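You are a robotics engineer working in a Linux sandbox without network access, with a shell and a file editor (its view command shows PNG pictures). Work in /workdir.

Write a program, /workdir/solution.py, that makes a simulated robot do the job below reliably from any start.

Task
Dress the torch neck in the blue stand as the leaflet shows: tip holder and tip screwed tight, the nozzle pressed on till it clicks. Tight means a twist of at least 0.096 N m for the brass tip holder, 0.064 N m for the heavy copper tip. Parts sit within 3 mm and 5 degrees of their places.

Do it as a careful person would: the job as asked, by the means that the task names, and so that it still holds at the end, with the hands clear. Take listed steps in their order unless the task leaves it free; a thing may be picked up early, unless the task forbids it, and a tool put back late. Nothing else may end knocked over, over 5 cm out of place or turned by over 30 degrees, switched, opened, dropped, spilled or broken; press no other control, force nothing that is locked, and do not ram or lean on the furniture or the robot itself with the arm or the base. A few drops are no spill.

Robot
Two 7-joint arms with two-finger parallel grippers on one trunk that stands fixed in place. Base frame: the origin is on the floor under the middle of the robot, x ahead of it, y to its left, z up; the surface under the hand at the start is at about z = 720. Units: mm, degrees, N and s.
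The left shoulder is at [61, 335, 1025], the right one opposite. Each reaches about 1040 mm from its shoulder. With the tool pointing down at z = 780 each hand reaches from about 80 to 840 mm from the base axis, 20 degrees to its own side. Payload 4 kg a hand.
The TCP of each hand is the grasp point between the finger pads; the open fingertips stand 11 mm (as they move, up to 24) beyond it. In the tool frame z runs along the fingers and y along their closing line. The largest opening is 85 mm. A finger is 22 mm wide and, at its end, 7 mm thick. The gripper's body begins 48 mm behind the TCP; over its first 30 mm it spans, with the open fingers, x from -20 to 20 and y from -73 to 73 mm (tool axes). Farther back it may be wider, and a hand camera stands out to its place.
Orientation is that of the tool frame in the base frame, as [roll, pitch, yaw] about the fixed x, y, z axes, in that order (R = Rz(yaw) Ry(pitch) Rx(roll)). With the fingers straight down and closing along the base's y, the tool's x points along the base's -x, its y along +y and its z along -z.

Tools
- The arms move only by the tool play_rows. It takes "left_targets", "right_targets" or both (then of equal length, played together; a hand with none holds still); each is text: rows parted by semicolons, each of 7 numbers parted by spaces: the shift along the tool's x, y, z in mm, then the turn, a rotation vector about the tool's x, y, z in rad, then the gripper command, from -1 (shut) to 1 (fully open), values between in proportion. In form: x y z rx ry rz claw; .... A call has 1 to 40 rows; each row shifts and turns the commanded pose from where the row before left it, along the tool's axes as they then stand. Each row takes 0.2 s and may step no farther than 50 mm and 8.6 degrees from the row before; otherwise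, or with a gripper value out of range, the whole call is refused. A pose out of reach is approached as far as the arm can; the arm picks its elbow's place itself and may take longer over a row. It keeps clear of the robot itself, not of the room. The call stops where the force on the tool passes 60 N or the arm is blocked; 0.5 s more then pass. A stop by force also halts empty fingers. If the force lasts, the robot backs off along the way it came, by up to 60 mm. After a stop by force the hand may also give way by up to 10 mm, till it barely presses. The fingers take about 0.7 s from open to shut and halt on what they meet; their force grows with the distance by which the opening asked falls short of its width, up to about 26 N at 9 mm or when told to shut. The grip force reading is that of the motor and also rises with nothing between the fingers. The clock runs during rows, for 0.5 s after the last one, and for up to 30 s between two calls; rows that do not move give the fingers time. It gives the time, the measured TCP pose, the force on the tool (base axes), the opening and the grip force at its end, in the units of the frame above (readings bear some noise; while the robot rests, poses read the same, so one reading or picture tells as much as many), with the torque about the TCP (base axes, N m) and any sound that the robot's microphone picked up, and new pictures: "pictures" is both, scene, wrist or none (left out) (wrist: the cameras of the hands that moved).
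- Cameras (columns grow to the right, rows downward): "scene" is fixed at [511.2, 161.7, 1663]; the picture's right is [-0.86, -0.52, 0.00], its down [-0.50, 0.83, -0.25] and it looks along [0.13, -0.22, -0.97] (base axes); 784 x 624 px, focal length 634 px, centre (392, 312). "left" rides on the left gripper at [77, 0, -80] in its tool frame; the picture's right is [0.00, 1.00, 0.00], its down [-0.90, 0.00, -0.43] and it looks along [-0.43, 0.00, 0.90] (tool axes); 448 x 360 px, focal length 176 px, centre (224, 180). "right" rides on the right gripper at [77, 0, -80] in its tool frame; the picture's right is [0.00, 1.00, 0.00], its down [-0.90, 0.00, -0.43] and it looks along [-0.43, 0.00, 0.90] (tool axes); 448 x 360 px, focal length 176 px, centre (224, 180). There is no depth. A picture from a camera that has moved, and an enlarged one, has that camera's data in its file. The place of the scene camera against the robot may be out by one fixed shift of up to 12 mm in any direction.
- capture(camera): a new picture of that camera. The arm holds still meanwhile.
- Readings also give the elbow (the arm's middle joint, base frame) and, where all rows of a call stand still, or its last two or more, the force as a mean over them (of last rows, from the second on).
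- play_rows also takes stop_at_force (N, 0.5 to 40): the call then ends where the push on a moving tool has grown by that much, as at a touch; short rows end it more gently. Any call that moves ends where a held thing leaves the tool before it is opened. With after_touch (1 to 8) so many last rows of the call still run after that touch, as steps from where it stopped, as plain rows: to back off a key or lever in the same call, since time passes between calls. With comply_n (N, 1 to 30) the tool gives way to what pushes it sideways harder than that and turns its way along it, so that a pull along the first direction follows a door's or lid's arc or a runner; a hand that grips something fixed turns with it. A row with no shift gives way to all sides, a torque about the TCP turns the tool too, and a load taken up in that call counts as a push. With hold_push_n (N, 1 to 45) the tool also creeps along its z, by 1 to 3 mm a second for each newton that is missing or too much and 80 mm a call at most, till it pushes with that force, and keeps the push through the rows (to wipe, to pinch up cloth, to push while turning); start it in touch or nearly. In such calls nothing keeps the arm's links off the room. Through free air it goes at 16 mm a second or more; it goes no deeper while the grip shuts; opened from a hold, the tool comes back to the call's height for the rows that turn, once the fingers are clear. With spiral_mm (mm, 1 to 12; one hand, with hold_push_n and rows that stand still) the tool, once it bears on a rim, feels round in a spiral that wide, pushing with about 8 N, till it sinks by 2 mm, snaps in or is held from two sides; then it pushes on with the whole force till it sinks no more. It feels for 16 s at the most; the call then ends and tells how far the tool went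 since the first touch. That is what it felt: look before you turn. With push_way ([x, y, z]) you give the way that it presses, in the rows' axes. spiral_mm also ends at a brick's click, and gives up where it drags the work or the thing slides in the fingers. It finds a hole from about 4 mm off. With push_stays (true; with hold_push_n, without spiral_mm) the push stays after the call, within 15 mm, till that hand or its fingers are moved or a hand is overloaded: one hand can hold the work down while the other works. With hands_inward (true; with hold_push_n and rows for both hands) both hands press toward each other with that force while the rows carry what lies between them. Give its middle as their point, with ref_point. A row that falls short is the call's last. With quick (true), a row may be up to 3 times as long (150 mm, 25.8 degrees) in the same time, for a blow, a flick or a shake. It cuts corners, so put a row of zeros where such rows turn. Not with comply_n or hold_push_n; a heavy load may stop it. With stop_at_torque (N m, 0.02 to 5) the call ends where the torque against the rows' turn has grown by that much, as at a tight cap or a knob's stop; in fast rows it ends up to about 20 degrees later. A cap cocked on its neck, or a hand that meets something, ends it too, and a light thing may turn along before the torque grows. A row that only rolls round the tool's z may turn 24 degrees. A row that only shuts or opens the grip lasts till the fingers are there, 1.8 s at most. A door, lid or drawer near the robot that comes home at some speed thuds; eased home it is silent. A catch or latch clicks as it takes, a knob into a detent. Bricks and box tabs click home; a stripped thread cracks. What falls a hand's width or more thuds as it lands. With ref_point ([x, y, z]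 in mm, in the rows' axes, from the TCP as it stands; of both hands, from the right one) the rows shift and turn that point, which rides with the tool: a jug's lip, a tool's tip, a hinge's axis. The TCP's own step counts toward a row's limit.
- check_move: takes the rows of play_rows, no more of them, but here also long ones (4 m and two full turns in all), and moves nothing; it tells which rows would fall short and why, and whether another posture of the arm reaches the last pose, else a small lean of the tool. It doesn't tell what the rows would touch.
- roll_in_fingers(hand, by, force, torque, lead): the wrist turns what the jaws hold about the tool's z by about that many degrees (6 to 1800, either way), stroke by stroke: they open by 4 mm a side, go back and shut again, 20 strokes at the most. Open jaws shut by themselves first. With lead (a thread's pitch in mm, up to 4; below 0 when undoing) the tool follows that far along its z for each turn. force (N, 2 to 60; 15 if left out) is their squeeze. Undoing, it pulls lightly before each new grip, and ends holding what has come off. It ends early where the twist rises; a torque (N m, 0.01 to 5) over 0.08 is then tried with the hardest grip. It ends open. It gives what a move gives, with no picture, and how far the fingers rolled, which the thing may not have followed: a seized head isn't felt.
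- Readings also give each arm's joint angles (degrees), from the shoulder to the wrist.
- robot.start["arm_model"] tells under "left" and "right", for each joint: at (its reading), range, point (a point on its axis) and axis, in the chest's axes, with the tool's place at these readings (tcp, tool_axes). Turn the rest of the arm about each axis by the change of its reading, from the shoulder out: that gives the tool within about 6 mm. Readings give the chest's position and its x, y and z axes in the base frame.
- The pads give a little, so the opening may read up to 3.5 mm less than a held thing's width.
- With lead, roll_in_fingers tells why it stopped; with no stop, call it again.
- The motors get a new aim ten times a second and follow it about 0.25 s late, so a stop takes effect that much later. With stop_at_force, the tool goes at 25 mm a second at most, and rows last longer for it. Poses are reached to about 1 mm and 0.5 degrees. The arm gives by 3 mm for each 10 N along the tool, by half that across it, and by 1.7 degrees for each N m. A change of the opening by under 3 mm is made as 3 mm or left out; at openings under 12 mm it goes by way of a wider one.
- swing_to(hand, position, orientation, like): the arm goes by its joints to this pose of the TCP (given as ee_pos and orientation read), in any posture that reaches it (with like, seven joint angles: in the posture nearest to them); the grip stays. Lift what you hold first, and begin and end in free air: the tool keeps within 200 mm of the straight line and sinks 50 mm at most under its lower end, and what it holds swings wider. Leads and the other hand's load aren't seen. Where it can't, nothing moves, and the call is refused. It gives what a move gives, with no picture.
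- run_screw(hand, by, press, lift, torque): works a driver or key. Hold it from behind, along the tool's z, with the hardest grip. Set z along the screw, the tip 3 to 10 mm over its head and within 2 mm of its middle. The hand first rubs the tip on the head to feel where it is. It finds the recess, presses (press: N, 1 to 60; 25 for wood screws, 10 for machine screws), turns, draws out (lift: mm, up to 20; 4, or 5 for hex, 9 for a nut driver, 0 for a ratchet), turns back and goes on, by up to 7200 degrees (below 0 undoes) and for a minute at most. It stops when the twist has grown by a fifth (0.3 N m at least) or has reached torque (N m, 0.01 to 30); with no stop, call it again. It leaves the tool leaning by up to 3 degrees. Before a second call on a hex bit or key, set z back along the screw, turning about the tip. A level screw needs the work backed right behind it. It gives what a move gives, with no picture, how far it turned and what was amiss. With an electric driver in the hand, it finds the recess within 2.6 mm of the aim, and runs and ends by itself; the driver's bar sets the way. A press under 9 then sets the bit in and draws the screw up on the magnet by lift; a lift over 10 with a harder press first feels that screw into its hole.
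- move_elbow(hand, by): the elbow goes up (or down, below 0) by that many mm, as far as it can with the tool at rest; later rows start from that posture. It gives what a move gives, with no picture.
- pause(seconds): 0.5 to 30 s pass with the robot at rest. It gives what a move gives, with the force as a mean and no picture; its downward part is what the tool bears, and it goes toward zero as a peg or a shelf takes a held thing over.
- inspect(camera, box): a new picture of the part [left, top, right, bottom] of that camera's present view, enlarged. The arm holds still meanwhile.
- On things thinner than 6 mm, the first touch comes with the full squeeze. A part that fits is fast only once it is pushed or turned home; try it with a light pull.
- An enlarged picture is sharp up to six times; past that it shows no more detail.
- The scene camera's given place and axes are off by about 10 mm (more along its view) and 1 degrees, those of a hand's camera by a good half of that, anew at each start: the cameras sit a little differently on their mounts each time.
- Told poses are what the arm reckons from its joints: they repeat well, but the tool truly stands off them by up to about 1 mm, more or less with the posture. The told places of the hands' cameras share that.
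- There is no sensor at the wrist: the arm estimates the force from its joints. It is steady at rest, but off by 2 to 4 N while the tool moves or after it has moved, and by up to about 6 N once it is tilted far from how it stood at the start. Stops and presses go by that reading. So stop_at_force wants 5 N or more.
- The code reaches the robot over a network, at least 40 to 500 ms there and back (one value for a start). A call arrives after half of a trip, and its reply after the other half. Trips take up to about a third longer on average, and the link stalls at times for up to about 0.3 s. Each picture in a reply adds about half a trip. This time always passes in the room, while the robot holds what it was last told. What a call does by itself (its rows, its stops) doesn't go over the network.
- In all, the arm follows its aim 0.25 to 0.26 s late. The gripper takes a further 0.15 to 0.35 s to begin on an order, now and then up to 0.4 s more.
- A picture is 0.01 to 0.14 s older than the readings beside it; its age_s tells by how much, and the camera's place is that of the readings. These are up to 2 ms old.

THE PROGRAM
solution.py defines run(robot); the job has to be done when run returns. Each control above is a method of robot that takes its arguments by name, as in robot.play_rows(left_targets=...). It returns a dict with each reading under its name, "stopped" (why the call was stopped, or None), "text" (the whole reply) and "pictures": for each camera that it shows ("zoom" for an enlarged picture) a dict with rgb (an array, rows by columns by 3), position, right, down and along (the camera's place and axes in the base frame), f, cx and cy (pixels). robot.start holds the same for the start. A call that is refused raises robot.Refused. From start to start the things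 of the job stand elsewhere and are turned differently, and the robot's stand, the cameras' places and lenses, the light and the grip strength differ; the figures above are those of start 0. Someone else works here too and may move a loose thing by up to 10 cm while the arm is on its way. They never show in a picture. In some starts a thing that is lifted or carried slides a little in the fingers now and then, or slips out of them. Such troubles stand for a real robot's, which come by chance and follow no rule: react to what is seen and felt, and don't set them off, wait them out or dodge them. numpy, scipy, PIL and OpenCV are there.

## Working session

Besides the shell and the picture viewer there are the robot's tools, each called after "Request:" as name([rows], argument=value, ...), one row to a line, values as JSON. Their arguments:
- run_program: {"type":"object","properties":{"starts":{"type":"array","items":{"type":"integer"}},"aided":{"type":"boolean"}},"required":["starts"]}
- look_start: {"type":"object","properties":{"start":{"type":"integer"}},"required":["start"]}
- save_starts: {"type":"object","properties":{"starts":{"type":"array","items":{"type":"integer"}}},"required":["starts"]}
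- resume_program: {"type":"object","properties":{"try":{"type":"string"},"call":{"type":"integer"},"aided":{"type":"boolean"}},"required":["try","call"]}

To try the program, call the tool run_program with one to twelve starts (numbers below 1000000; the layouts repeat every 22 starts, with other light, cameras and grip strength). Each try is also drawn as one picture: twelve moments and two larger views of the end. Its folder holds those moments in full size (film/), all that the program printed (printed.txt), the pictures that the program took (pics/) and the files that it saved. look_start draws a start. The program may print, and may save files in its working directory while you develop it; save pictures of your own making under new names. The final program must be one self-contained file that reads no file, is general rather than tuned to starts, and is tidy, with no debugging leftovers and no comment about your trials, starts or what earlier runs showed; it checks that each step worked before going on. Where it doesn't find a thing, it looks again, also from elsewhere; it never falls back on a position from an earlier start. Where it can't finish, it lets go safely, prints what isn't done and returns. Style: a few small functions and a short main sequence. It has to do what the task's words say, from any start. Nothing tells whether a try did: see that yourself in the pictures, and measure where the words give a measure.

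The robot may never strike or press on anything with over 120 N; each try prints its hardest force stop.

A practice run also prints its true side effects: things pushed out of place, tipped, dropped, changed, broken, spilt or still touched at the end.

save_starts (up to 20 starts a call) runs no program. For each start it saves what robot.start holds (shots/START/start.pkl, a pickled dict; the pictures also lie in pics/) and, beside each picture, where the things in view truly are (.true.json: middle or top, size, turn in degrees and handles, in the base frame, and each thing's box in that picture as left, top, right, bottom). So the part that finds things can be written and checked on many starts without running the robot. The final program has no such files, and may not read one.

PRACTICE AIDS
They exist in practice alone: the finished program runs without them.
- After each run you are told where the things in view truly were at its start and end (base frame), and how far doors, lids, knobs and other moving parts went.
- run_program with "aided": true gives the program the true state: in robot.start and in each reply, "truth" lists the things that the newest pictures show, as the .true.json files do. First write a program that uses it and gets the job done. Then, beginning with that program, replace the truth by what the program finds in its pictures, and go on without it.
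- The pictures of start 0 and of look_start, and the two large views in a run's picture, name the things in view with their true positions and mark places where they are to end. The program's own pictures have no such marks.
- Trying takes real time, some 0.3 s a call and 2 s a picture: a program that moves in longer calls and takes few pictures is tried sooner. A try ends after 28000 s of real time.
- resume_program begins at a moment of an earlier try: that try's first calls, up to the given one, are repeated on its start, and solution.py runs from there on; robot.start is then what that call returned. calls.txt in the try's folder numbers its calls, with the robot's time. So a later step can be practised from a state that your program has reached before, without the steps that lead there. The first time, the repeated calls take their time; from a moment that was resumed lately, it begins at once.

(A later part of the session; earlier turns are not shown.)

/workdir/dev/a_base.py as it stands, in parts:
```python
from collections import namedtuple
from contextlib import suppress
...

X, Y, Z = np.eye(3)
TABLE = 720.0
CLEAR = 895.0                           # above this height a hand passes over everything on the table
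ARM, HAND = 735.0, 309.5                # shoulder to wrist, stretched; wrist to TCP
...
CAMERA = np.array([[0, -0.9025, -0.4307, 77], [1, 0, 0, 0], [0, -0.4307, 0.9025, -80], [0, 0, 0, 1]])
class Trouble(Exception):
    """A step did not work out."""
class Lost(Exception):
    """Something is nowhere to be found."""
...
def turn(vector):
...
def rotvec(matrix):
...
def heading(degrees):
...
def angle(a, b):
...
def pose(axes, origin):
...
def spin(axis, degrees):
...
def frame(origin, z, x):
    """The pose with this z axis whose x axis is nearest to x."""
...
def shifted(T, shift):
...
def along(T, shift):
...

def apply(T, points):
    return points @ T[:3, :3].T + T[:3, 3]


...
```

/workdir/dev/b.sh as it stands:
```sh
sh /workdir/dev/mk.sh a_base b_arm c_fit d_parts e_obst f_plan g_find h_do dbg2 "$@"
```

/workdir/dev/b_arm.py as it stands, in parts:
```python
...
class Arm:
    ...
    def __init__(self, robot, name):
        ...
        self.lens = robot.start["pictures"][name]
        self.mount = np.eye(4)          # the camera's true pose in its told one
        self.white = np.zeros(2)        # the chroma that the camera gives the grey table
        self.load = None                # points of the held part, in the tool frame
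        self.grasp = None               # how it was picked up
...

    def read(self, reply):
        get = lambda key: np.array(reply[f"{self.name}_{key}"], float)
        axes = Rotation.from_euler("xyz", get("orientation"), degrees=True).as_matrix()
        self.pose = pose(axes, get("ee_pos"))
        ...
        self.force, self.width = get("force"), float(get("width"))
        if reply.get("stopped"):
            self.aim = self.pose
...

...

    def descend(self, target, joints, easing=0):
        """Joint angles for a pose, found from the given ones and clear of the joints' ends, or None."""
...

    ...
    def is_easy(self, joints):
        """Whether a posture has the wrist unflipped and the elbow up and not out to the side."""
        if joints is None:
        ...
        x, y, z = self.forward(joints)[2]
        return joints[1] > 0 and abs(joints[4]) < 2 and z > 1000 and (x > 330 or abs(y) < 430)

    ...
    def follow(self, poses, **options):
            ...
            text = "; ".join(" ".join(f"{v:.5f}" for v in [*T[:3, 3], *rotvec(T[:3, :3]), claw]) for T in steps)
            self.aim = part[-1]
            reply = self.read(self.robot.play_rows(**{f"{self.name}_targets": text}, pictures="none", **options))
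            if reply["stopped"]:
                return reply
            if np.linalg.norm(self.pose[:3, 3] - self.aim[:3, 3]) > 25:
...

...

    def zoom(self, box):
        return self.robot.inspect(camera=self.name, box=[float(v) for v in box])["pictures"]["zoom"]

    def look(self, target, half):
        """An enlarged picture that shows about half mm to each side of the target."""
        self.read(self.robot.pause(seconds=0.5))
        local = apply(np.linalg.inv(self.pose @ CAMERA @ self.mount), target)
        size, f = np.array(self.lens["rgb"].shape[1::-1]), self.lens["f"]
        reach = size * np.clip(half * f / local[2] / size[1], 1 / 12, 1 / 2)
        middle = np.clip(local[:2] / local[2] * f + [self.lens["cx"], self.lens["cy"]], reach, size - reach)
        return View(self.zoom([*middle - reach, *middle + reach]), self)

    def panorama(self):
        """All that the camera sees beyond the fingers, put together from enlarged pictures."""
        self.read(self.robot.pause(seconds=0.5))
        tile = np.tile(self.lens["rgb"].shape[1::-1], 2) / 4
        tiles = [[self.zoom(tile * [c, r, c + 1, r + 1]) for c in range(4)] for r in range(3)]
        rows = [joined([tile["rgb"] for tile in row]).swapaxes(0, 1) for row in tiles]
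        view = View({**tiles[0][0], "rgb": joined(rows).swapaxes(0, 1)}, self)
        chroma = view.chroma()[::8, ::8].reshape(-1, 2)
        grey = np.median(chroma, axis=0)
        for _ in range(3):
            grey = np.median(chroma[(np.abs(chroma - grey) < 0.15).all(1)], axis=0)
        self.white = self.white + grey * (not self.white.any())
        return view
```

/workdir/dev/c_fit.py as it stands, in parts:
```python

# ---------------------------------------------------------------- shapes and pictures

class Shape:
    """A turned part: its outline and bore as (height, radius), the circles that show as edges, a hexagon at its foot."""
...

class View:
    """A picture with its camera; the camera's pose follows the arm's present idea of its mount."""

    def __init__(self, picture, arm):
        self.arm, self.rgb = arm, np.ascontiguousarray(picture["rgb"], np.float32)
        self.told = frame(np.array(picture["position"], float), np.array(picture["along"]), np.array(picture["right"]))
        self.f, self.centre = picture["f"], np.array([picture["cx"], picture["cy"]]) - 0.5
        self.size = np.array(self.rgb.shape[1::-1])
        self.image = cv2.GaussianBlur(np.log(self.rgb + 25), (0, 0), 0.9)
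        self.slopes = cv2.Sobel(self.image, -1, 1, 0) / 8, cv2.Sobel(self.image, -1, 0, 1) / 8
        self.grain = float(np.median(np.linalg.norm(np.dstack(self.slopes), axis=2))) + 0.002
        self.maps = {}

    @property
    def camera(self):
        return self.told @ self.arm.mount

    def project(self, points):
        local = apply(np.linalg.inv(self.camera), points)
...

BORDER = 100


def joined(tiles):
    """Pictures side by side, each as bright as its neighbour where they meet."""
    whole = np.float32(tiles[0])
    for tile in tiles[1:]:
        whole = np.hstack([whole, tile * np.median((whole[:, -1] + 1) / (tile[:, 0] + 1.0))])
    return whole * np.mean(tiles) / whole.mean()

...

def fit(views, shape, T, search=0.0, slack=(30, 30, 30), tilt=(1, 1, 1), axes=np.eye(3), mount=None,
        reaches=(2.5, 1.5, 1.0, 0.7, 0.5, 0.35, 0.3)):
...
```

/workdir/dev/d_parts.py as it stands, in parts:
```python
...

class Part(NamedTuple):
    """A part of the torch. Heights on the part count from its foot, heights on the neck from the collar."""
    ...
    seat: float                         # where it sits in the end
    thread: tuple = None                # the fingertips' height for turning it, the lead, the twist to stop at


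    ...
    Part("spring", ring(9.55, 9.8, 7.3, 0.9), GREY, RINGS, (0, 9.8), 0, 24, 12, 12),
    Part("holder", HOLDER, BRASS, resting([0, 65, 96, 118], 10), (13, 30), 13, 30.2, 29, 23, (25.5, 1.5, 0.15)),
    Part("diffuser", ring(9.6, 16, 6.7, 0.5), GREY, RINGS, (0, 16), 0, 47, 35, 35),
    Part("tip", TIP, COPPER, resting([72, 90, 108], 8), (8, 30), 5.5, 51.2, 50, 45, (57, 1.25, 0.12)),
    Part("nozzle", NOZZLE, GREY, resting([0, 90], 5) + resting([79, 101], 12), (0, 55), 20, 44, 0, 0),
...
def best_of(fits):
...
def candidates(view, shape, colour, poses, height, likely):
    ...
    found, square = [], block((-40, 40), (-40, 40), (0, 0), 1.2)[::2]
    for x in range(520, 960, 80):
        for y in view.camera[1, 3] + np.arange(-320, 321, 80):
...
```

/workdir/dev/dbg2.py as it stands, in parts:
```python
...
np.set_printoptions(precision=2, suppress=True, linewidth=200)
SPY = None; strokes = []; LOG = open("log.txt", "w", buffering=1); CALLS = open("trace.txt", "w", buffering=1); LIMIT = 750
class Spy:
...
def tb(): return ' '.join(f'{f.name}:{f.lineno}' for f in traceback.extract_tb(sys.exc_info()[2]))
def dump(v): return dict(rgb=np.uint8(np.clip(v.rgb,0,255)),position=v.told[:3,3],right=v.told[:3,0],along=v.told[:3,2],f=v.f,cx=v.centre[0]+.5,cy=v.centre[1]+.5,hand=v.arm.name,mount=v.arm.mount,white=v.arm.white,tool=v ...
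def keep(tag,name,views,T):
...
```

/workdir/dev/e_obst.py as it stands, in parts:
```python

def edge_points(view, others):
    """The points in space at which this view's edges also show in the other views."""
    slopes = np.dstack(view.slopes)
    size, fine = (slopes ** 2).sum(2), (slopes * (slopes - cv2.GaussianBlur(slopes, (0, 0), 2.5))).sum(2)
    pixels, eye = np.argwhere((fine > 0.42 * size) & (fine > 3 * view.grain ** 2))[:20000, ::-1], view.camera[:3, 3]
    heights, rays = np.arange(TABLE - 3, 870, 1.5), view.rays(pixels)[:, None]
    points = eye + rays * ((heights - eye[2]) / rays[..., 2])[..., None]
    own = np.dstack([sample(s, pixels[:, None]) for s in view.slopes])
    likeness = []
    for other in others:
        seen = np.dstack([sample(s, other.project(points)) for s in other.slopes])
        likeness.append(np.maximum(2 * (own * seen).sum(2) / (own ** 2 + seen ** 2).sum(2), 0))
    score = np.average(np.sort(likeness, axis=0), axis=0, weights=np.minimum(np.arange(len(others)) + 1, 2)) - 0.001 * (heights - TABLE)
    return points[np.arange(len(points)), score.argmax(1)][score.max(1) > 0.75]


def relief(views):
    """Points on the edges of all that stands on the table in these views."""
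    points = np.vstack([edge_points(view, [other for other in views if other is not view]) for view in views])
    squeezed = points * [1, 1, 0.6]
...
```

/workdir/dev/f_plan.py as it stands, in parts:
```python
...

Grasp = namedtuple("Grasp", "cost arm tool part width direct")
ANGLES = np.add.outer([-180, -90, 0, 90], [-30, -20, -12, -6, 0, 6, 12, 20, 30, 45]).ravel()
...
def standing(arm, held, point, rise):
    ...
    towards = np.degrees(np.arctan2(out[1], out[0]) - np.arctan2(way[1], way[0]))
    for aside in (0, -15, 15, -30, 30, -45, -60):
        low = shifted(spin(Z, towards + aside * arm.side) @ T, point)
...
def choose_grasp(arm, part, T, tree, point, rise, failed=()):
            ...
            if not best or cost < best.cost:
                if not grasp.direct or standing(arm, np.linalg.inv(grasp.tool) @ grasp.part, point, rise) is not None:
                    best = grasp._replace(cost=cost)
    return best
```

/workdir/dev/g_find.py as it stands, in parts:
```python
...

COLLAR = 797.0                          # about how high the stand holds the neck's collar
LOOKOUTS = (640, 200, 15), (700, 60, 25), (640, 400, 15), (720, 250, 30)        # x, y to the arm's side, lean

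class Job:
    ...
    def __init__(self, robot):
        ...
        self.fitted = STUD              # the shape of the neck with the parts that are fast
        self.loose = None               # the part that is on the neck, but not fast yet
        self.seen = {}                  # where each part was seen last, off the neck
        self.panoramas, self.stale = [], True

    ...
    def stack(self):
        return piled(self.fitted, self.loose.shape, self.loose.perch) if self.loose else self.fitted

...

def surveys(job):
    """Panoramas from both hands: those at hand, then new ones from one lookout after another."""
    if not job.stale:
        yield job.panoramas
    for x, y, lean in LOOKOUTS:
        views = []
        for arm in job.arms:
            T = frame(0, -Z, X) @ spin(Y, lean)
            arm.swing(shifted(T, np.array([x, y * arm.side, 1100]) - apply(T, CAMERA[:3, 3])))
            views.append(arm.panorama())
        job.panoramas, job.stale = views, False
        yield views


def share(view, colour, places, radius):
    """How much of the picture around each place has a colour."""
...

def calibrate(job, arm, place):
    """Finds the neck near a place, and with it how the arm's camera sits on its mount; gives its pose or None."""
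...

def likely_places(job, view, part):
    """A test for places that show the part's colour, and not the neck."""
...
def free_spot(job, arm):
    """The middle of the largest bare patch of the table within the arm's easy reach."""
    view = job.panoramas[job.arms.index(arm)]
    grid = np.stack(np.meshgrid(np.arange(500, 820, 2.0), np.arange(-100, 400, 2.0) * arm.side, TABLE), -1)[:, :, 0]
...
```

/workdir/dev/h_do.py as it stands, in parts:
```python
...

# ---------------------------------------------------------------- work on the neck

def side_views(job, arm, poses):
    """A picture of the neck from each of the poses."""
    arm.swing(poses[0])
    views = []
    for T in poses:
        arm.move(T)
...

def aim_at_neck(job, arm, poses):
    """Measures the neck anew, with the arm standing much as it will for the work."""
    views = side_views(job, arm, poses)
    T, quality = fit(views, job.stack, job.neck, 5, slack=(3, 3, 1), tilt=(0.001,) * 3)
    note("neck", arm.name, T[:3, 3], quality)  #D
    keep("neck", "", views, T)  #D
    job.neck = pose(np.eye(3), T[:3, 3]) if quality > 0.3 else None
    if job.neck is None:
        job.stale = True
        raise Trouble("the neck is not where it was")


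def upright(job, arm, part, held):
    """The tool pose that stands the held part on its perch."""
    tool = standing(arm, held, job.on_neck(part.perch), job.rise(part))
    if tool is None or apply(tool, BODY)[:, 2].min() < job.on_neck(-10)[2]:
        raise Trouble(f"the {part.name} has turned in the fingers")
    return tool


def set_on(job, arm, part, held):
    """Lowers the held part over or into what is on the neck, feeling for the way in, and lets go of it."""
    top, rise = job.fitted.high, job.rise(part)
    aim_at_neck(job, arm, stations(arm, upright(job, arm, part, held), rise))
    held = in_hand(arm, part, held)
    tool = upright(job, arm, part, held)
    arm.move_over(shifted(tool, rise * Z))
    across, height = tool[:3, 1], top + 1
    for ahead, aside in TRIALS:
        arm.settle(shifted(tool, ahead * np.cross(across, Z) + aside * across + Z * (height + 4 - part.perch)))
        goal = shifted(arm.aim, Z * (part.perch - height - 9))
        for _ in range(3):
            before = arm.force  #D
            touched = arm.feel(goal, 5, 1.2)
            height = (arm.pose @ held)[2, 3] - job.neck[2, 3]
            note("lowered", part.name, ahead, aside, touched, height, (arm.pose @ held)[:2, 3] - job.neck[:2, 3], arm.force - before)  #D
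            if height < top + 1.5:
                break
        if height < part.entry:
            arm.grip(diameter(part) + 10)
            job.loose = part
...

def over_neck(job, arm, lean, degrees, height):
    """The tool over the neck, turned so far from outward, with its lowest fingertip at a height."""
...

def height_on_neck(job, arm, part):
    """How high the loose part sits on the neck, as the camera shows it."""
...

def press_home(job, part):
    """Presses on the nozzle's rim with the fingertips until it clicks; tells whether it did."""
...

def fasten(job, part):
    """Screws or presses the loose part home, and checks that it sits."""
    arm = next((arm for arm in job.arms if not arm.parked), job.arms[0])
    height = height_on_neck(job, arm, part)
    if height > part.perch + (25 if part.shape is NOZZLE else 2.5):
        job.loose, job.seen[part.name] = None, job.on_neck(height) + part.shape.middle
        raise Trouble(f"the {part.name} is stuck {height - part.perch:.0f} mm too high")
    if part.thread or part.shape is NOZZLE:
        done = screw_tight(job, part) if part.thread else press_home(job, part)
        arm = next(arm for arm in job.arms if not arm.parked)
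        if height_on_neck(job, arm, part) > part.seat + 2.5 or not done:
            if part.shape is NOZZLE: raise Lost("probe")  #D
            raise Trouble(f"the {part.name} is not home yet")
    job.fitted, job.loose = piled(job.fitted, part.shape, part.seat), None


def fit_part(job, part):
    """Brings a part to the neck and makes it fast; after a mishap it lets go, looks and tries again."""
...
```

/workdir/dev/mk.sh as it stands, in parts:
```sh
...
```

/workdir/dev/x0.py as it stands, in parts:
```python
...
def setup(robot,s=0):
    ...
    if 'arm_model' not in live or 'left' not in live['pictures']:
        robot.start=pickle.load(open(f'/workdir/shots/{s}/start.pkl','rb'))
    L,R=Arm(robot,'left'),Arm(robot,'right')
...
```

```bash
cd /workdir; mkdir -p dev/old26; cp dev/[a-h]_*.py dev/dbg2.py dev/old26/; python3 - <<'E'
import re
def sub(f,a,b,n=1):
    s=open(f'/workdir/dev/{f}.py').read()
    assert s.count(a)>=1,(f,a)
    assert n!=1 or s.count(a)==1,(f,a,s.count(a))
    open(f'/workdir/dev/{f}.py','w').write(s.replace(a,b))
open('/tmp/sub.py','w').write('''def sub(f,a,b,n=1):
    s=open(f'/workdir/dev/{f}.py').read()
    assert s.count(a)>=1,(f,a)
    assert n!=1 or s.count(a)==1,(f,a,s.count(a))
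    open(f'/workdir/dev/{f}.py','w').write(s.replace(a,b))
def between(f,a,b,new):
    s=open(f'/workdir/dev/{f}.py').read()
    i=s.index(a);j=s.index(b,i) if b else len(s)
    open(f'/workdir/dev/{f}.py','w').write(s[:i]+new+s[j:])
''')
exec(open('/tmp/sub.py').read())
sub('a_base','from collections import namedtuple','import os; os.environ.update(OMP_NUM_THREADS="1", OPENBLAS_NUM_THREADS="1")  #D\nfrom collections import namedtuple')
sub('a_base','X, Y, Z = np.eye(3)','cv2.setNumThreads(1)  #D\nX, Y, Z = np.eye(3)')
sub('a_base','def apply(T, points):','''def nudged(T, change):
    """The pose shifted along and turned about its own axes."""
    return T @ pose(turn(change[3:]), change[:3])


def apply(T, points):''')
sub('b_arm',"        self.mount = np.eye(4)          # the camera's true pose in its told one\n","        self.errors = np.zeros(13)      # by how much the camera is off on its mount (6), and each joint off its reading\n")
between('b_arm','        axes = Rotation.from_euler','        if reply.get("stopped")','''        told = pose(Rotation.from_euler("xyz", get("orientation"), degrees=True).as_matrix(), get("ee_pos"))
        self.joints = np.radians(get("joint angles"))
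        self.pose = nudged(told, self.sway(told) @ self.errors[6:])
        self.force, self.twist, self.width = get("force"), get("ft_torque")[2], float(get("width"))
''')
sub('b_arm','    def descend(self','''    def sway(self, T):
        """How each joint shifts and turns a pose that rides on the hand, in that pose's axes."""
        tool, J, _ = self.forward(self.joints)
        shifts = 300 * J[:3] + np.cross(J[3:].T, (T - tool)[:3, 3]).T
        return np.vstack([T[:3, :3].T @ shifts, T[:3, :3].T @ J[3:]])

    def descend(self''')
sub('b_arm','''has the wrist unflipped and the elbow up and not out to the side."""''','''has the wrist unflipped and free to roll, and the elbow up and not out to the side."""''')
sub('b_arm','abs(joints[4]) < 2 and z','abs(joints[4]) < 2 and abs(joints[6]) < 2.75 and z')
sub('b_arm','''            self.aim = part[-1]
            reply = self.read(self.robot.play_rows(**{f"{self.name}_targets": text}, pictures="none", **options))
            if reply["stopped"]:
''','''            reply = self.robot.play_rows(**{f"{self.name}_targets": text}, pictures="none", **options)
            self.aim = part[-1]
            if self.read(reply)["stopped"]:
''')
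between('b_arm','    def zoom(self',None,'''    def zoom(self, box):
        picture = self.robot.inspect(camera=self.name, box=[float(v) for v in box])["pictures"]["zoom"]
        told = frame(*(np.array(picture[key], float) for key in ("position", "along", "right")))
        centre = np.array([picture["cx"], picture["cy"]]) - 0.5
        return Picture(picture["rgb"], picture["f"], centre, self, told, np.hstack([np.eye(6), self.sway(told)]))

    def look(self, target, half):
        """An enlarged view that shows about half mm to each side of the target."""
        self.read(self.robot.pause(seconds=0.5))
        local = apply(np.linalg.inv(nudged(self.pose @ CAMERA, self.errors[:6])), target)
        size, f = np.array(self.lens["rgb"].shape[1::-1]), self.lens["f"]
        reach = size * np.clip(half * f / local[2] / size[1], 1 / 12, 1 / 2)
        middle = np.clip(local[:2] / local[2] * f + [self.lens["cx"], self.lens["cy"]], reach, size - reach)
        return View(self.zoom([*middle - reach, *middle + reach]))

    def panorama(self):
        """A picture of all that the camera sees beyond the fingers, put together from enlarged ones."""
        self.read(self.robot.pause(seconds=0.5))
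        tile = np.tile(self.lens["rgb"].shape[1::-1], 2) / 4
        tiles = [[self.zoom(tile * [c, r, c + 1, r + 1]) for c in range(4)] for r in range(3)]
        rows = [joined([tile.rgb for tile in row]).swapaxes(0, 1) for row in tiles]
        picture = tiles[0][0]._replace(rgb=joined(rows).swapaxes(0, 1))
        chroma = View(picture).chroma()[::8, ::8].reshape(-1, 2)
        grey = np.median(chroma, axis=0)
        for _ in range(3):
            grey = np.median(chroma[(np.abs(chroma - grey) < 0.15).all(1)], axis=0)
        self.white = self.white + grey * (not self.white.any())
        return picture
''')
between('c_fit','class View:','    def project(','''class View:
    """A picture made ready for measuring; its camera's pose follows what is known of the arm's errors."""

    def __init__(self, picture):
        rgb, self.f, self.centre, self.arm, self.told, self.sway = picture
        self.picture = picture  #D
        self.size = np.array(rgb.shape[1::-1])
        self.image = cv2.GaussianBlur(np.log(np.ascontiguousarray(rgb, np.float32) + 25), (0, 0), 0.9)
        self.slopes = cv2.Sobel(self.image, -1, 1, 0, scale=1 / 8), cv2.Sobel(self.image, -1, 0, 1, scale=1 / 8)
        self.grain = float(np.median(np.linalg.norm(np.dstack([s[::3, ::3] for s in self.slopes]), axis=2))) + 0.002
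        self.maps = {}

    @property
    def camera(self):
        return nudged(self.told, self.sway @ self.arm.errors)

''')
sub('c_fit','''

BORDER = 100

''','\n')
sub('c_fit','class Shape:','''Picture = namedtuple("Picture", "rgb f centre arm told sway")
BORDER = 100                            # pixels around a map of edges
ERRORS = np.r_[[7] * 3, [0.012] * 3, [0.002] * 7]       # how large an arm's errors are likely to be


class Shape:''')
sub('c_fit','# ---------------------------------------------------------------- shapes and pictures\n\nPicture','# ---------------------------------------------------------------- shapes and pictures\n\nPicture')
sub('c_fit','    return whole * np.mean(tiles) / whole.mean()','    return np.float16(whole * np.float32(np.mean(tiles) / whole.mean()))')
sub('c_fit','    whole = np.float32(tiles[0])\n    for tile in tiles[1:]:','    whole, *others = tiles = np.float32(tiles)\n    for tile in others:')
between('c_fit','def fit(views',None,'''def fit(views, shape, T, search=0.0, slack=(30, 30, 30), tilt=(1, 1, 1), axes=np.eye(3), calibrating=False):
    """Moves the pose T until the part's edges lie on the pictures' edges; gives the pose and the share of edges met.

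    slack (mm) and tilt (rad) tell how far T is likely to be off along and about the axes. When calibrating, the
    errors of the arm that took the pictures are found too.
    """
    first, own, arm = T, np.outer(T[:3, 2], T[:3, 2]), views[0].arm
    prior = np.diag(0.25 / np.r_[np.ones(6), ERRORS] ** 2)
    prior[:3, :3] = axes / np.square(slack) @ axes.T / 4
    prior[3:6, 3:6] = (np.eye(3) - own) @ (axes / np.square(tilt) @ axes.T / 4) @ (np.eye(3) - own) + own
    shifts = [best_shift(view, shape, T, search) if search else 0.0 for view in views]
    for reach in (2.5, 1.5, 1.0, 0.7, 0.5, 0.35, 0.3):
        edges = [edge_planes(view, shape, T, reach, shift) for view, shift in zip(views, shifts)]
        for spread in (5.0 if search else reach, reach, reach / 2):
            rows, misses = [], []
            for view, (points, planes, _) in zip(views, edges):
                points, camera = apply(T, points), view.camera
                local, normals = apply(np.linalg.inv(camera), points), planes @ camera[:3, :3].T
                rows.append(np.hstack([normals, np.cross(points - T[:3, 3], normals),
                                       -np.hstack([planes, np.cross(local, planes)]) @ view.sway * calibrating]))
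                misses.append((planes * local).sum(1))
            J, miss, weight = np.vstack(rows), np.concatenate(misses), np.concatenate([e[2] for e in edges])
            trust = weight / (1 + (miss / spread) ** 2) ** 2
            off = np.r_[(T - first)[:3, 3], rotvec(T[:3, :3] @ first[:3, :3].T), arm.errors * calibrating]
            hessian = J.T @ (J * trust[:, None]) + prior
            hessian[3:6, 3:6] += np.outer(T[:3, 2], T[:3, 2]) * (0 if shape.hexagon else 1e6)
            change = -np.linalg.solve(hessian, J.T @ (trust * miss) + prior @ off)
            T, arm.errors = pose(turn(change[3:6]) @ T[:3, :3], T[:3, 3] + change[:3]), arm.errors + change[6:]
        search, shifts = 0.0, [0.0] * len(views)
    return T, float(np.sum(np.minimum(weight / 0.45, 1) * (np.abs(miss) < 0.3)) / max(len(miss), 1))
''')
# camera pose cached per call is cheap enough
between('e_obst','def edge_points','def relief','''def edge_points(view, others):
    """The points in space at which this view's edges also show in the other views."""
    slopes = np.dstack(view.slopes)
    size, fine = (slopes ** 2).sum(2), (slopes * (slopes - cv2.GaussianBlur(slopes, (0, 0), 2.5))).sum(2)
    edges = np.argwhere((fine > 0.42 * size) & (fine > 3 * view.grain ** 2))[:20000, ::-1]
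    heights, eye, found = np.arange(TABLE - 3, 870, 1.5), view.camera[:3, 3], [np.empty((0, 3))]
    for first in range(0, len(edges), 1000):
        pixels = edges[first:first + 1000, None]
        rays = view.rays(pixels)
        points = eye + rays * ((heights - eye[2]) / rays[..., 2])[..., None]
        own = np.dstack([sample(s, pixels) for s in view.slopes])
        seen = [np.dstack([sample(s, other.project(points)) for s in other.slopes]) for other in others]
        likeness = np.sort([np.maximum(2 * (own * s).sum(2) / (own ** 2 + s ** 2).sum(2), 0) for s in seen], axis=0)
        score = np.average(likeness, axis=0, weights=[1] + [2] * (len(others) - 1)) - 0.001 * (heights - TABLE)
        found.append(points[np.arange(len(points)), score.argmax(1)][score.max(1) > 0.75])
    return np.vstack(found)


''')
sub('d_parts','for x in range(520, 960, 80):','for x in range(440, 960, 80):')
E
cat > dev/off.py <<'E'
import os
os.environ['OMP_NUM_THREADS']='1'
exec(''.join(open(f'/workdir/dev/{n}.py').read() for n in os.environ.get('MODS','a_base b_arm c_fit d_parts e_obst f_plan').split()))
import json,glob,sys,pickle,time,re
from PIL import Image
np.set_printoptions(precision=2,suppress=True,linewidth=180)
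class RB: pass
def arms_of(s=0):
    rb=RB();rb.start=pickle.load(open(f'/workdir/shots/{s}/start.pkl','rb'))
    A={n:Arm(rb,n) for n in ('left','right')};A['left'].other,A['right'].other=A['right'],A['left'];return A
def trace(run):
    tr=[]
    for l in open(f'/workdir/runs/{run}/trace.txt'):
        g=re.findall(r'\[([^\]]*)\]',l)
        if len(g)>=4 and 'REFUSED' not in l:
            v=[np.array(eval('['+x+']'),float) for x in g[:4]]
            tr.append((l.split()[2],pose(Rotation.from_euler('xyz',v[1],degrees=True).as_matrix(),v[0]),np.radians(v[3])))
    return tr
def load(f):
    p=json.load(open(f.replace('.png','.json')));p['rgb']=np.array(Image.open(f).convert('RGB'));return p
def oldpic(p,arm,tr):
    told=frame(*(np.array(p[k],float) for k in ("position","along","right")));tool=told@np.linalg.inv(CAMERA)
    arm.joints=min((t for t in tr if t[0]==arm.name),key=lambda t:np.linalg.norm((t[1]-tool)[:3,3])+100*np.linalg.norm((t[1]-tool)[:3,:3]))[2]
    return Picture(p['rgb'],p['f'],np.array([p['cx'],p['cy']])-.5,arm,told,np.hstack([np.eye(6),arm.sway(told)]))
def kept(f,A):
    d=pickle.load(open(f,'rb'));vs=[]
    for p in d['views']:
        a=A[p['hand']];a.errors=p['errors'];a.white=p['white'];vs.append(View(Picture(p['rgb'],p['f'],p['centre'],a,p['told'],p['sway'])))
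    return d,vs
def draw(view,items,k=2):
    im=cv2.resize(np.clip(np.float32(view.picture.rgb),0,255).astype(np.uint8),None,fx=k,fy=k,interpolation=cv2.INTER_CUBIC)
    for shape,T in items:
        for p in view.outline(shape,T,0.8)[2]:
            cv2.circle(im,tuple(np.round(((p+.5)*k-.5)*16).astype(int)),16,(0,255,0),-1,cv2.LINE_AA,4)
    return im
def sheet(ims,cols,f='/tmp/a.png'):
    ims=ims+[ims[0]*0]*(-len(ims)%cols)
    Image.fromarray(np.vstack([np.hstack(ims[i:i+cols]) for i in range(0,len(ims),cols)])).save(f)
def note(*a): pass
def keep(*a): pass
E
cat > /tmp/cal6.py <<'E'
exec(open('/workdir/dev/off.py').read())
def calviews(run):
    lines=[l for l in open(f'/workdir/runs/{run}/log.txt') if 'calibrated' in l or 'neck candidate' in l]
    place=np.array(re.findall(r'\[([^\]]*)\]',lines[0])[1].split(),float)
    fs=sorted(glob.glob(f'/workdir/runs/{run}/pics/*_zoom.png'),key=lambda f:int(f.split('/')[-1].split('_')[0]))
    n=[int(l.split()[-1]) for l in lines[1:3]]
    return place,[fs[24:24+n[0]],fs[24+n[0]:24+n[0]+n[1]]]
ERR={}
for s in (0,1,2,3,5,6,8,9,10):
    run=f'026_start{s}';A=arms_of(s);tr=trace(run);place,sets=calviews(run)
    for name,fs in zip(('right','left'),sets):
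        arm=A[name];views=[View(oldpic(load(f),arm,tr)) for f in fs]
        T=pose(np.eye(3),place-STUD.middle)
        for search in (20,2): T,q=fit(views,STUD,T,search,tilt=(.001,)*3,calibrating=True)
        print(s,name,T[:3,3],round(q,2),arm.errors[:3],np.degrees(arm.errors[3:]));ERR[s,name]=arm.errors
    for f in sorted(glob.glob(f'/workdir/runs/{run}/k*_neck_.pkl'))[:2]+sorted(glob.glob(f'/workdir/runs/{run}/k*examine_insulator.pkl'))[:1]:
        d=pickle.load(open(f,'rb'));arm=A[d['views'][0]['hand']];vs=[View(oldpic(p,arm,tr)) for p in d['views'][:5]]
        if 'neck' in f: print('    neck',arm.name,d['T'][:3,3],*(lambda T,q:(T[:3,3],round(q,2)))(*fit(vs,STUD,d['T'],5,slack=(3,3,1),tilt=(.001,)*3)))
        else:
            sh=PARTS[0].shape;T,q=fit(vs,sh,pose(np.eye(3),np.array(d['truth']['centre'])-sh.middle),4,tilt=(.001,)*3);print('    ins',d['truth']['centre'],T[:3,3]+sh.middle,round(q,2))
pickle.dump(ERR,open('/tmp/err26.pkl','wb'))
E
python3 /tmp/cal6.py
```

```text
0 right [639.79 -54.62 796.46] 0.9 [ 0.65 -4.11 -3.56] [-0.32 -0.29  0.03  0.01  0.04 -0.06  0.05  0.09 -0.   -0.01]
0 left [638.9  -53.42 796.98] 0.87 [2.67 0.09 2.4 ] [-0.78 -0.   -0.2  -0.    0.02 -0.01  0.03 -0.07 -0.   -0.  ]
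    ins [572.0, 68.0, 726.0] [571.84  67.89 725.6 ] 0.87
1 right [ 635.42 -126.84  797.22] 0.88 [ 4.76 -1.48  9.56] [ 0.19  0.11 -0.19 -0.   -0.02  0.   -0.    0.01  0.01  0.  ]
1 left [ 635.88 -128.2   796.95] 0.88 [-3.94 -4.16 -4.9 ] [-0.45 -0.44 -0.03 -0.    0.04 -0.01  0.02  0.01 -0.07  0.01]
    ins [684.0, 152.0, 738.0] [684.93 151.58 737.88] 0.92
2 right [706.85  52.85 798.18] 0.92 [-2.68  2.29 -6.67] [-0.35  0.22 -0.18  0.02 -0.01  0.01 -0.1  -0.01  0.05  0.01]
2 left [706.    53.27 798.11] 0.85 [ 3.87 -0.85 -8.58] [ 0.86  0.48  0.01  0.    0.03  0.2   0.03 -0.14  0.05 -0.  ]
    neck left [705.9   51.37 800.22] [705.74  53.61 798.68] 0.9
    neck left [705.99  50.97 799.64] [705.84  53.14 797.94] 0.91
    ins [724.0, 287.0, 738.0] [724.   287.31 739.09] 0.91
3 right [632.08  39.37 796.86] 0.9 [ 0.65 -2.24  6.38] [-0.11 -0.35  0.2  -0.   -0.02  0.01  0.05 -0.02 -0.02 -0.01]
3 left [632.88  39.36 798.19] 0.9 [-7.08 -3.73 -1.67] [-0.03  0.35  0.4  -0.01 -0.02 -0.07 -0.04  0.03  0.09  0.01]
    neck left [633.12  39.69 796.74] [632.71  39.57 797.84] 0.91
    neck left [633.27  39.62 796.56] [632.88  39.49 797.63] 0.79
    ins [521.0, 324.0, 726.0] [521.21 323.38 725.98] 0.91
5 right [738.23 142.43 796.19] 0.9 [2.85 6.15 8.73] [ 0.75 -0.15  0.17 -0.01  0.05  0.03 -0.01 -0.01 -0.01 -0.  ]
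5 left [738.   142.99 797.38] 0.88 [0.34 0.92 8.01] [ 0.63  0.2   0.03 -0.01 -0.01  0.02  0.02  0.03 -0.   -0.  ]
    neck left [737.85 142.65 797.51] [737.9  143.18 797.45] 0.9
    neck left [738.16 142.5  797.51] [738.25 142.98 797.34] 0.76
    ins [864.0, 449.0, 726.0] [863.69 449.31 726.13] 0.88
6 right [639.23  59.36 797.4 ] 0.86 [-4.19 -2.36 -3.63] [ 0.11  0.53 -0.13  0.01 -0.03  0.03 -0.06  0.04  0.11  0.01]
6 left [638.9   61.36 797.05] 0.86 [ 4.4   0.16 -9.2 ] [-0.05  0.03 -0.11 -0.01  0.01  0.04  0.06 -0.07 -0.08  0.  ]
    ins [713.0, 254.0, 726.0] [712.68 255.18 725.34] 0.94
8 right [730.24  28.21 797.09] 0.91 [ 2.91 -5.7   8.3 ] [ 0.04 -0.57 -0.64 -0.01  0.01  0.03 -0.02 -0.    0.    0.01]
8 left [730.35  29.02 796.16] 0.9 [-2.64 -1.73 -8.61] [-0.18  0.83  0.1  -0.    0.03  0.04  0.05  0.03 -0.09 -0.01]
    neck left [729.74  28.78 797.38] [730.13  29.27 796.64] 0.94
    neck left [730.04  28.78 796.87] [730.01  29.29 796.87] 0.77
    ins [568.0, 216.0, 738.0] [568.47 216.47 737.16] 0.94
9 right [651.35  -4.44 797.16] 0.87 [0.7  1.07 8.9 ] [-0.19  0.12 -0.07 -0.    0.01 -0.05  0.01 -0.03 -0.01  0.  ]
9 left [652.08  -4.57 797.4 ] 0.9 [ 5.04  0.4  -7.05] [ 0.78  0.54 -0.57  0.01  0.02  0.09 -0.    0.03 -0.01 -0.02]
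    neck left [651.52  -5.38 797.54] [651.99  -4.64 797.43] 0.93
    neck left [651.31  -5.39 798.06] [651.82  -4.64 797.64] 0.78
    ins [547.0, 232.0, 726.0] [547.14 231.92 726.56] 0.89
10 right [ 645.28 -132.16  797.12] 0.92 [ 5.53 -1.03 10.2 ] [-0.39  0.11 -0.27  0.    0.    0.05 -0.01  0.02  0.07  0.  ]
10 left [ 645.97 -130.94  796.81] 0.86 [ 3.52 -4.01 -8.28] [-0.37  0.28  0.64 -0.    0.01 -0.06  0.05 -0.03 -0.03  0.01]
    neck left [ 646.68 -130.3   797.55] [ 646.11 -130.9   796.95] 0.9
    neck left [ 646.71 -130.36  797.41] [ 645.99 -130.77  797.14] 0.72
    ins [702.0, 88.0, 738.0] [702.12  88.61 736.98] 0.93
```

```bash
cd /workdir; cat > /tmp/e2.py <<'E'
exec(open('/tmp/sub.py').read())
sub('b_arm',"        self.load = None                # points","        self.collar = COLLAR            # how high the camera shows the neck's collar\n        self.load = None                # points")
sub('a_base','CLEAR = 895.0 ','COLLAR = 797.0                          # about how high the stand holds the neck\'s collar\nCLEAR = 895.0 ')
sub('g_find','COLLAR = 797.0                          # about how high the stand holds the neck\'s collar\n','')
sub('g_find','''        self.loose = None               # the part that is on the neck, but not fast yet
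''','''        self.loose = None               # the part that is on the neck, but not fast yet
        self.height = 0.0               # how high that part sits
''')
sub('g_find','self.loose.shape, self.loose.perch)','self.loose.shape, self.height)')
between('g_find','def surveys','def share','''def surveys(job):
    """Panoramas from both hands: those at hand, then new ones from one lookout after another."""
    if not job.stale:
        yield map(View, job.panoramas)
    for x, y, lean in LOOKOUTS:
        pictures = []
        for arm in job.arms:
            T = frame(0, -Z, X) @ spin(Y, lean)
            arm.swing(shifted(T, np.array([x, y * arm.side, 1100]) - apply(T, CAMERA[:3, 3])))
            pictures.append(arm.panorama())
        job.panoramas, job.stale = pictures, False
        yield map(View, pictures)


''')
between('g_find','def calibrate(','def likely_places','''def locate_neck(job, arm, place, enough):
    """The neck's pose near a place, or None. The first time, this also shows the arm's errors."""
    views, calibrating = calibration_views(arm, place), not arm.errors.any()
    T = pose(np.eye(3), place - job.stack.middle)
    for search in (20, 2):
        T, quality = fit(views, job.stack, T, search, tilt=(0.001,) * 3, calibrating=calibrating)
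    note("calibrated", arm.name, T[:3, 3], quality, arm.errors[:3], np.degrees(arm.errors[3:]), len(views))  #D
    if quality < (enough if calibrating else 0.4) or abs(T[2, 3] - COLLAR) > 15:
        arm.errors = arm.errors * (not calibrating)
        return None
    if calibrating:
        arm.collar = T[2, 3]
    return pose(np.eye(3), T[:3, 3])


def find_neck(job):
    """Looks for the neck over the stand's blue plate, and measures it with both cameras."""
    for count, views in enumerate(surveys(job)):
        found = [item for view in views for item in candidates(
            view, job.stack, ANY, [np.eye(4)], COLLAR + job.stack.middle[2],
            lambda places: share(view, BLUE, places * [1, 1, 0] + Z * (TABLE + 10), 30) > 0.35)]
        for score, place in sorted(found, key=lambda item: -item[0])[:2]:
            note("neck candidate", score, place)  #D
            for arm in job.arms[::-1]:
                job.neck = locate_neck(job, arm, place, 0.7 - 0.08 * count)
                if job.neck is None:
                    break
            else:
                return
    raise Lost("the neck was not found")


''')
sub('g_find','view = job.panoramas[job.arms.index(arm)]','view = View(job.panoramas[job.arms.index(arm)])')
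sub('f_plan','Grasp = namedtuple("Grasp", "cost arm tool part width direct")','Grasp = namedtuple("Grasp", "cost arm tool part width direct placing", defaults=[None])')
sub('f_plan','''                if not grasp.direct or standing(arm, np.linalg.inv(grasp.tool) @ grasp.part, point, rise) is not None:
                    best = grasp._replace(cost=cost)
''','''                placing = standing(arm, np.linalg.inv(grasp.tool) @ grasp.part, point, rise) if grasp.direct else None
                if not grasp.direct or placing is not None:
                    best = grasp._replace(cost=cost, placing=placing)
''')
sub('f_plan','for aside in (0, -15, 15, -30, 30, -45, -60):','for aside in (0, -15, 15, -30, 30, -45, -60) + (60, -90, 90, 180) * (abs(way[2]) > 0.9):')
between('h_do','def side_views','def over_neck','''def aim_at_neck(job, arm, poses):
    """Measures the neck anew from these poses, the arm standing much as it will for the work; gives the views."""
    arm.swing(poses[0])
    views = []
    for T in poses:
        arm.move(T)
        views.append(picture(arm, job.stack, job.neck))
    guess = pose(np.eye(3), np.r_[job.neck[:2, 3], arm.collar])
    T, quality = fit(views, job.stack, guess, 5, slack=(3, 3, 0.01 if job.loose else 1), tilt=(0.001,) * 3)
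    note("neck", arm.name, T[:3, 3], quality)  #D
    keep("neck", "", views, T)  #D
    if quality < 0.33:
        job.neck, job.stale = None, True
        raise Trouble("the neck is not where it was")
    job.neck = pose(np.eye(3), T[:3, 3])
    return views


def upright(job, arm, part, held):
    """The tool pose, headed as planned, that stands the held part on its perch."""
    T, planned = np.linalg.inv(held), arm.grasp.placing
    by = np.arctan2(planned[1, 1], planned[0, 1]) - np.arctan2(T[1, 1], T[0, 1])
    tool = shifted(spin(Z, np.degrees(by)) @ T, job.on_neck(part.perch))
    if arm.spare_reach(shifted(tool, job.rise(part) * Z)) < 0 or apply(tool, BODY)[:, 2].min() < job.on_neck(-10)[2]:
        raise Trouble(f"the {part.name} has turned in the fingers")
    return tool


def lower(job, arm, part, held):
    """Lowers the held part until it is on its perch or sinks no more; gives its height on the neck."""
    heights = [(arm.pose @ held)[2, 3] - job.neck[2, 3]]
    goal = shifted(arm.aim, Z * (part.perch - 5 - heights[0]))
    while len(heights) < 2 or part.perch + 1.5 < heights[-1] < heights[-2] - 0.8:
        arm.feel(goal, 5, 1.2)
        heights.append((arm.pose @ held)[2, 3] - job.neck[2, 3])
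    note("lowered", part.name, np.array(heights), (arm.pose @ held)[:2, 3] - job.neck[:2, 3], arm.force)  #D
    return heights[-1]


def set_on(job, arm, part, held):
    """Lowers the held part over or into what is on the neck, feeling for the way in, and lets go of it."""
    aim_at_neck(job, arm, stations(arm, upright(job, arm, part, held), job.rise(part)))
    held = in_hand(arm, part, held)
    tool = upright(job, arm, part, held)
    arm.move_over(shifted(tool, job.rise(part) * Z))
    across, height = tool[:3, 1], job.fitted.high + 1
    for ahead, aside in TRIALS:
        arm.settle(shifted(tool, ahead * np.cross(across, Z) + aside * across + Z * (height + 4 - part.perch)))
        height = lower(job, arm, part, held)
        if height < part.entry:
            arm.grip(diameter(part) + 10)
            job.loose, job.height = part, part.perch
            arm.clear = arm.other.clear = max(CLEAR, job.on_neck(height + part.shape.high + 15)[2])
            arm.move(along(arm.aim, -50 * Z), 10)
            return
        arm.move(shifted(arm.aim, 5 * Z))
    raise Trouble(f"the {part.name} would not go on")


''')
sub('h_do','# ---------------------------------------------------------------- work on the neck\n\n','''# ---------------------------------------------------------------- work on the neck

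TRIALS = [(0, 0), (1, 0), (-1, 0), (0, 1), (0, -1), (0, 0), (2, 0), (-2, 0),
          (1.5, 1.3), (-1.5, -1.3), (1.5, -1.3), (-1.5, 1.3)]   # where to feel for the way in


''')
between('h_do','def height_on_neck','def press_home','''def height_on_neck(job, part):
    """How high the loose part sits on the neck, as the camera shows it."""
    arm, shape = next((arm for arm in job.arms if not arm.parked), job.arms[0]), part.shape
    views = aim_at_neck(job, arm, stations(arm, over_neck(job, arm, 15, 0, job.stack.high), 10))
    turns = [spin(Z, by) for by in (0, 20, 40)] if shape.hexagon else [np.eye(4)]
    turns += [spin(heading(way), 14) for way in range(0, 360, 60) if part.poses is RINGS]
    starts = [shifted(job.neck @ T, Z * height) for height in np.arange(part.seat, job.fitted.high + 3, 3) for T in turns]
    T, quality = best_of(fit(views, shape, T, slack=(1, 1, 3), tilt=(0.03,) * 3) for T in starts)
    note("sits", part.name, T[:3, 3] - job.neck[:3, 3], angle(T[:3, 2], Z), quality, truth(part.name))  #D
    keep("sits", part.name, views, T)  #D
    if quality < 0.35:
        job.loose, job.stale = None, True
        raise Trouble(f"the {part.name} is not on the neck")
    job.height = T[2, 3] - job.neck[2, 3]
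    return job.height


def screw_tight(job, part):
    """Runs the part home by its round body, on which the pads slip in the end; a hexagon is then nipped up."""
    thread = part.thread
    arm, lean, half = stance(job, thread.height)
    opening = 2 * part.shape.outline[:, 1].max() + 11

    def tool(turned, height):
        return over_neck(job, arm, lean, turned, height + thread.lead * turned / 360)

    def sweep(start, end, height):
        arm.follow([tool(turned, height) for turned in np.linspace(start, end, int(abs(start - end) / 8) + 2)[1:]])

    def stroke(start, end, height):
        """Grips, turns and lets go; gives the twist that went out of the wrist as it did."""
        arm.settle(tool(start, height))
        arm.grip(0)
        if arm.width < 8:
            raise Trouble(f"the fingers missed the {part.name}")
        f0 = arm.force  #D
        sweep(start, end, height)
        twist, w = arm.twist, arm.width  #D
        twist = arm.twist
        arm.grip(opening)
        strokes.append(f"{twist - arm.twist:.2f}/{w:.1f}/{np.linalg.norm(f0[:2]):.0f}")  #D
        return twist - arm.twist

    aim_at_neck(job, arm, stations(arm, tool(0, thread.height), 40))
    arm.grip(opening)
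    arm.move_over(tool(0, thread.height + 45))
    arm.settle(tool(0, thread.height))
    now = 0
    for _ in range(int(((job.height - part.seat + 1) / thread.lead * 360 + thread.extra) / (2 * half)) + 1):
        sweep(now, half, thread.height)
        stroke(half, -half, thread.height)
        now = -half
    sweep(now, 0, thread.height)
    note("screwed", part.name, arm.name, lean, half, " ".join(strokes)); strokes.clear()  #D
    tight = not part.shape.hexagon
    for nip in range(30 * (not tight)):
        start = 30 - 5 * nip % 60
        tight = stroke(start, start - 5, part.seat + 2.5) > thread.twist
        if tight:
            break
    note("nipped", tight, " ".join(strokes)); strokes.clear()  #D
    arm.move(shifted(arm.aim, 50 * Z), 10)
    return tight


''')
between('h_do','def fasten','def fit_part','''def fasten(job, part):
    """Screws or presses the loose part home, and checks that it sits."""
    height = height_on_neck(job, part)
    if height > part.perch + (25 if part.shape is NOZZLE else 2.5):
        job.loose, job.seen[part.name] = None, job.on_neck(height) + part.shape.middle
        raise Trouble(f"the {part.name} is stuck {height - part.perch:.0f} mm too high")
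    if part.thread or part.shape is NOZZLE:
        done = screw_tight(job, part) if part.thread else press_home(job, part)
        job.height = part.seat
        if height_on_neck(job, part) > part.seat + 2.5 or not done:
            if part.shape is NOZZLE: raise Lost("probe")  #D
            raise Trouble(f"the {part.name} is not home yet")
    job.fitted, job.loose = piled(job.fitted, part.shape, part.seat), None


''')
sub('d_parts','''    thread: tuple = None                # the fingertips' height for turning it, the lead, the twist to stop at
''','''    thread: Thread = None
''')
sub('d_parts','class Part(NamedTuple):','''class Thread(NamedTuple):
    height: float                       # of the fingertips on the neck, to turn the part by its round body
    lead: float
    extra: float                        # degrees to go on turning after the part should be home
    twist: float = 0.0                  # to nip a hexagon up to, N m


class Part(NamedTuple):''')
sub('d_parts','(25.5, 1.5, 0.15)','Thread(43, 1.5, 180, 0.15)')
sub('d_parts','(57, 1.25, 0.12)','Thread(57, 1.25, 900)')
between('dbg2','def dump(v)',None,'''def dump(p): return dict(rgb=np.uint8(np.clip(p.rgb,0,255)),told=p.told,sway=p.sway,f=p.f,centre=p.centre,hand=p.arm.name,errors=p.arm.errors,white=p.arm.white,tool=p.arm.pose)
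def keep(tag,name,views,T):
    pickle.dump(dict(T=T,truth=SPY.truth.get(name),views=[dump(v.picture) for v in views]),open(f'k{SPY.n:04d}_{tag}_{name}.pkl','wb'))
FIELDS=('errors','collar','white','clear','parked','aim','opening')
def store(job,to_do):
    import resource;note('rss',resource.getrusage(0).ru_maxrss//1024,'cpu',time.process_time())
    pickle.dump(dict(time=SPY.last['time'],n=SPY.n,start=SPY.start,done=7-len(to_do),neck=job.neck,seen=job.seen,stale=job.stale,pan=[dump(v) for v in job.panoramas],arms=[{k:getattr(a,k) for k in FIELDS} for a in job.arms]),open(f'state{SPY.n:04d}.pkl','wb'))
def restore(job,to_do):
    s=SPY.state
    if not s: return
    r=SPY.pause(seconds=.5)
    for a,d in zip(job.arms,s['arms']):
        a.__dict__.update(d);a.read(r);a.unfold=lambda:None
    job.neck,job.seen,job.stale=s['neck'],s['seen'],s['stale'];job.panoramas=[Picture(p['rgb'],p['f'],p['centre'],a,p['told'],p['sway']) for p,a in zip(s['pan'],job.arms)]
    for _ in range(s['done']):
        p=to_do.pop(0);job.fitted=piled(job.fitted,p.shape,p.seat)
''')
sub('dbg2','LIMIT = 750','LIMIT = 1150')
E
python3 /tmp/e2.py; sh dev/b.sh; python3 dev/lint.py; ls runs/026_start10/k*sits*; cat /tmp/st.py | head -30
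```

```text
unused []
runs/026_start10/k0183_sits_insulator.pkl
runs/026_start10/k0287_sits_spring.pkl
runs/026_start10/k0355_sits_spring.pkl
runs/026_start10/k0437_sits_holder.pkl
runs/026_start10/k0556_sits_holder.pkl
runs/026_start10/k0621_sits_diffuser.pkl
runs/026_start10/k0757_sits_tip.pkl
import os;os.environ['OMP_NUM_THREADS']='1';os.environ['MODS']='a_base b_arm c_fit d_parts e_obst f_plan'
exec(open('/workdir/dev/off.py').read())
class RB: pass
rb=RB();rb.start=pickle.load(open('/workdir/shots/0/start.pkl','rb'))
arm=Arm(rb,'left')
for part,top in ((PARTS[2],32),(PARTS[5],83)):
  for slant in (90,70,45,0):
    o=list(holds(part,slant));held=o[len(o)//2][0]
    print(part.name,slant)
    for y in (160,80,0,-80,-160):
        row=[]
        for x in (580,620,660,700,740,780):
            p=np.array([x,y,797+part.perch]);T=standing(arm,held,p,top+20-part.perch)
            if T is None: row.append('   -  ');continue
            w=T[:3,2]+.1*T[:3,0];out=arm.outward(p);j=np.degrees(arm.solve(T))
            row.append(f'{np.degrees(np.arctan2(w[1],w[0])-np.arctan2(out[1],out[0])):4.0f}  ')
        print('  ',y,*row)
```

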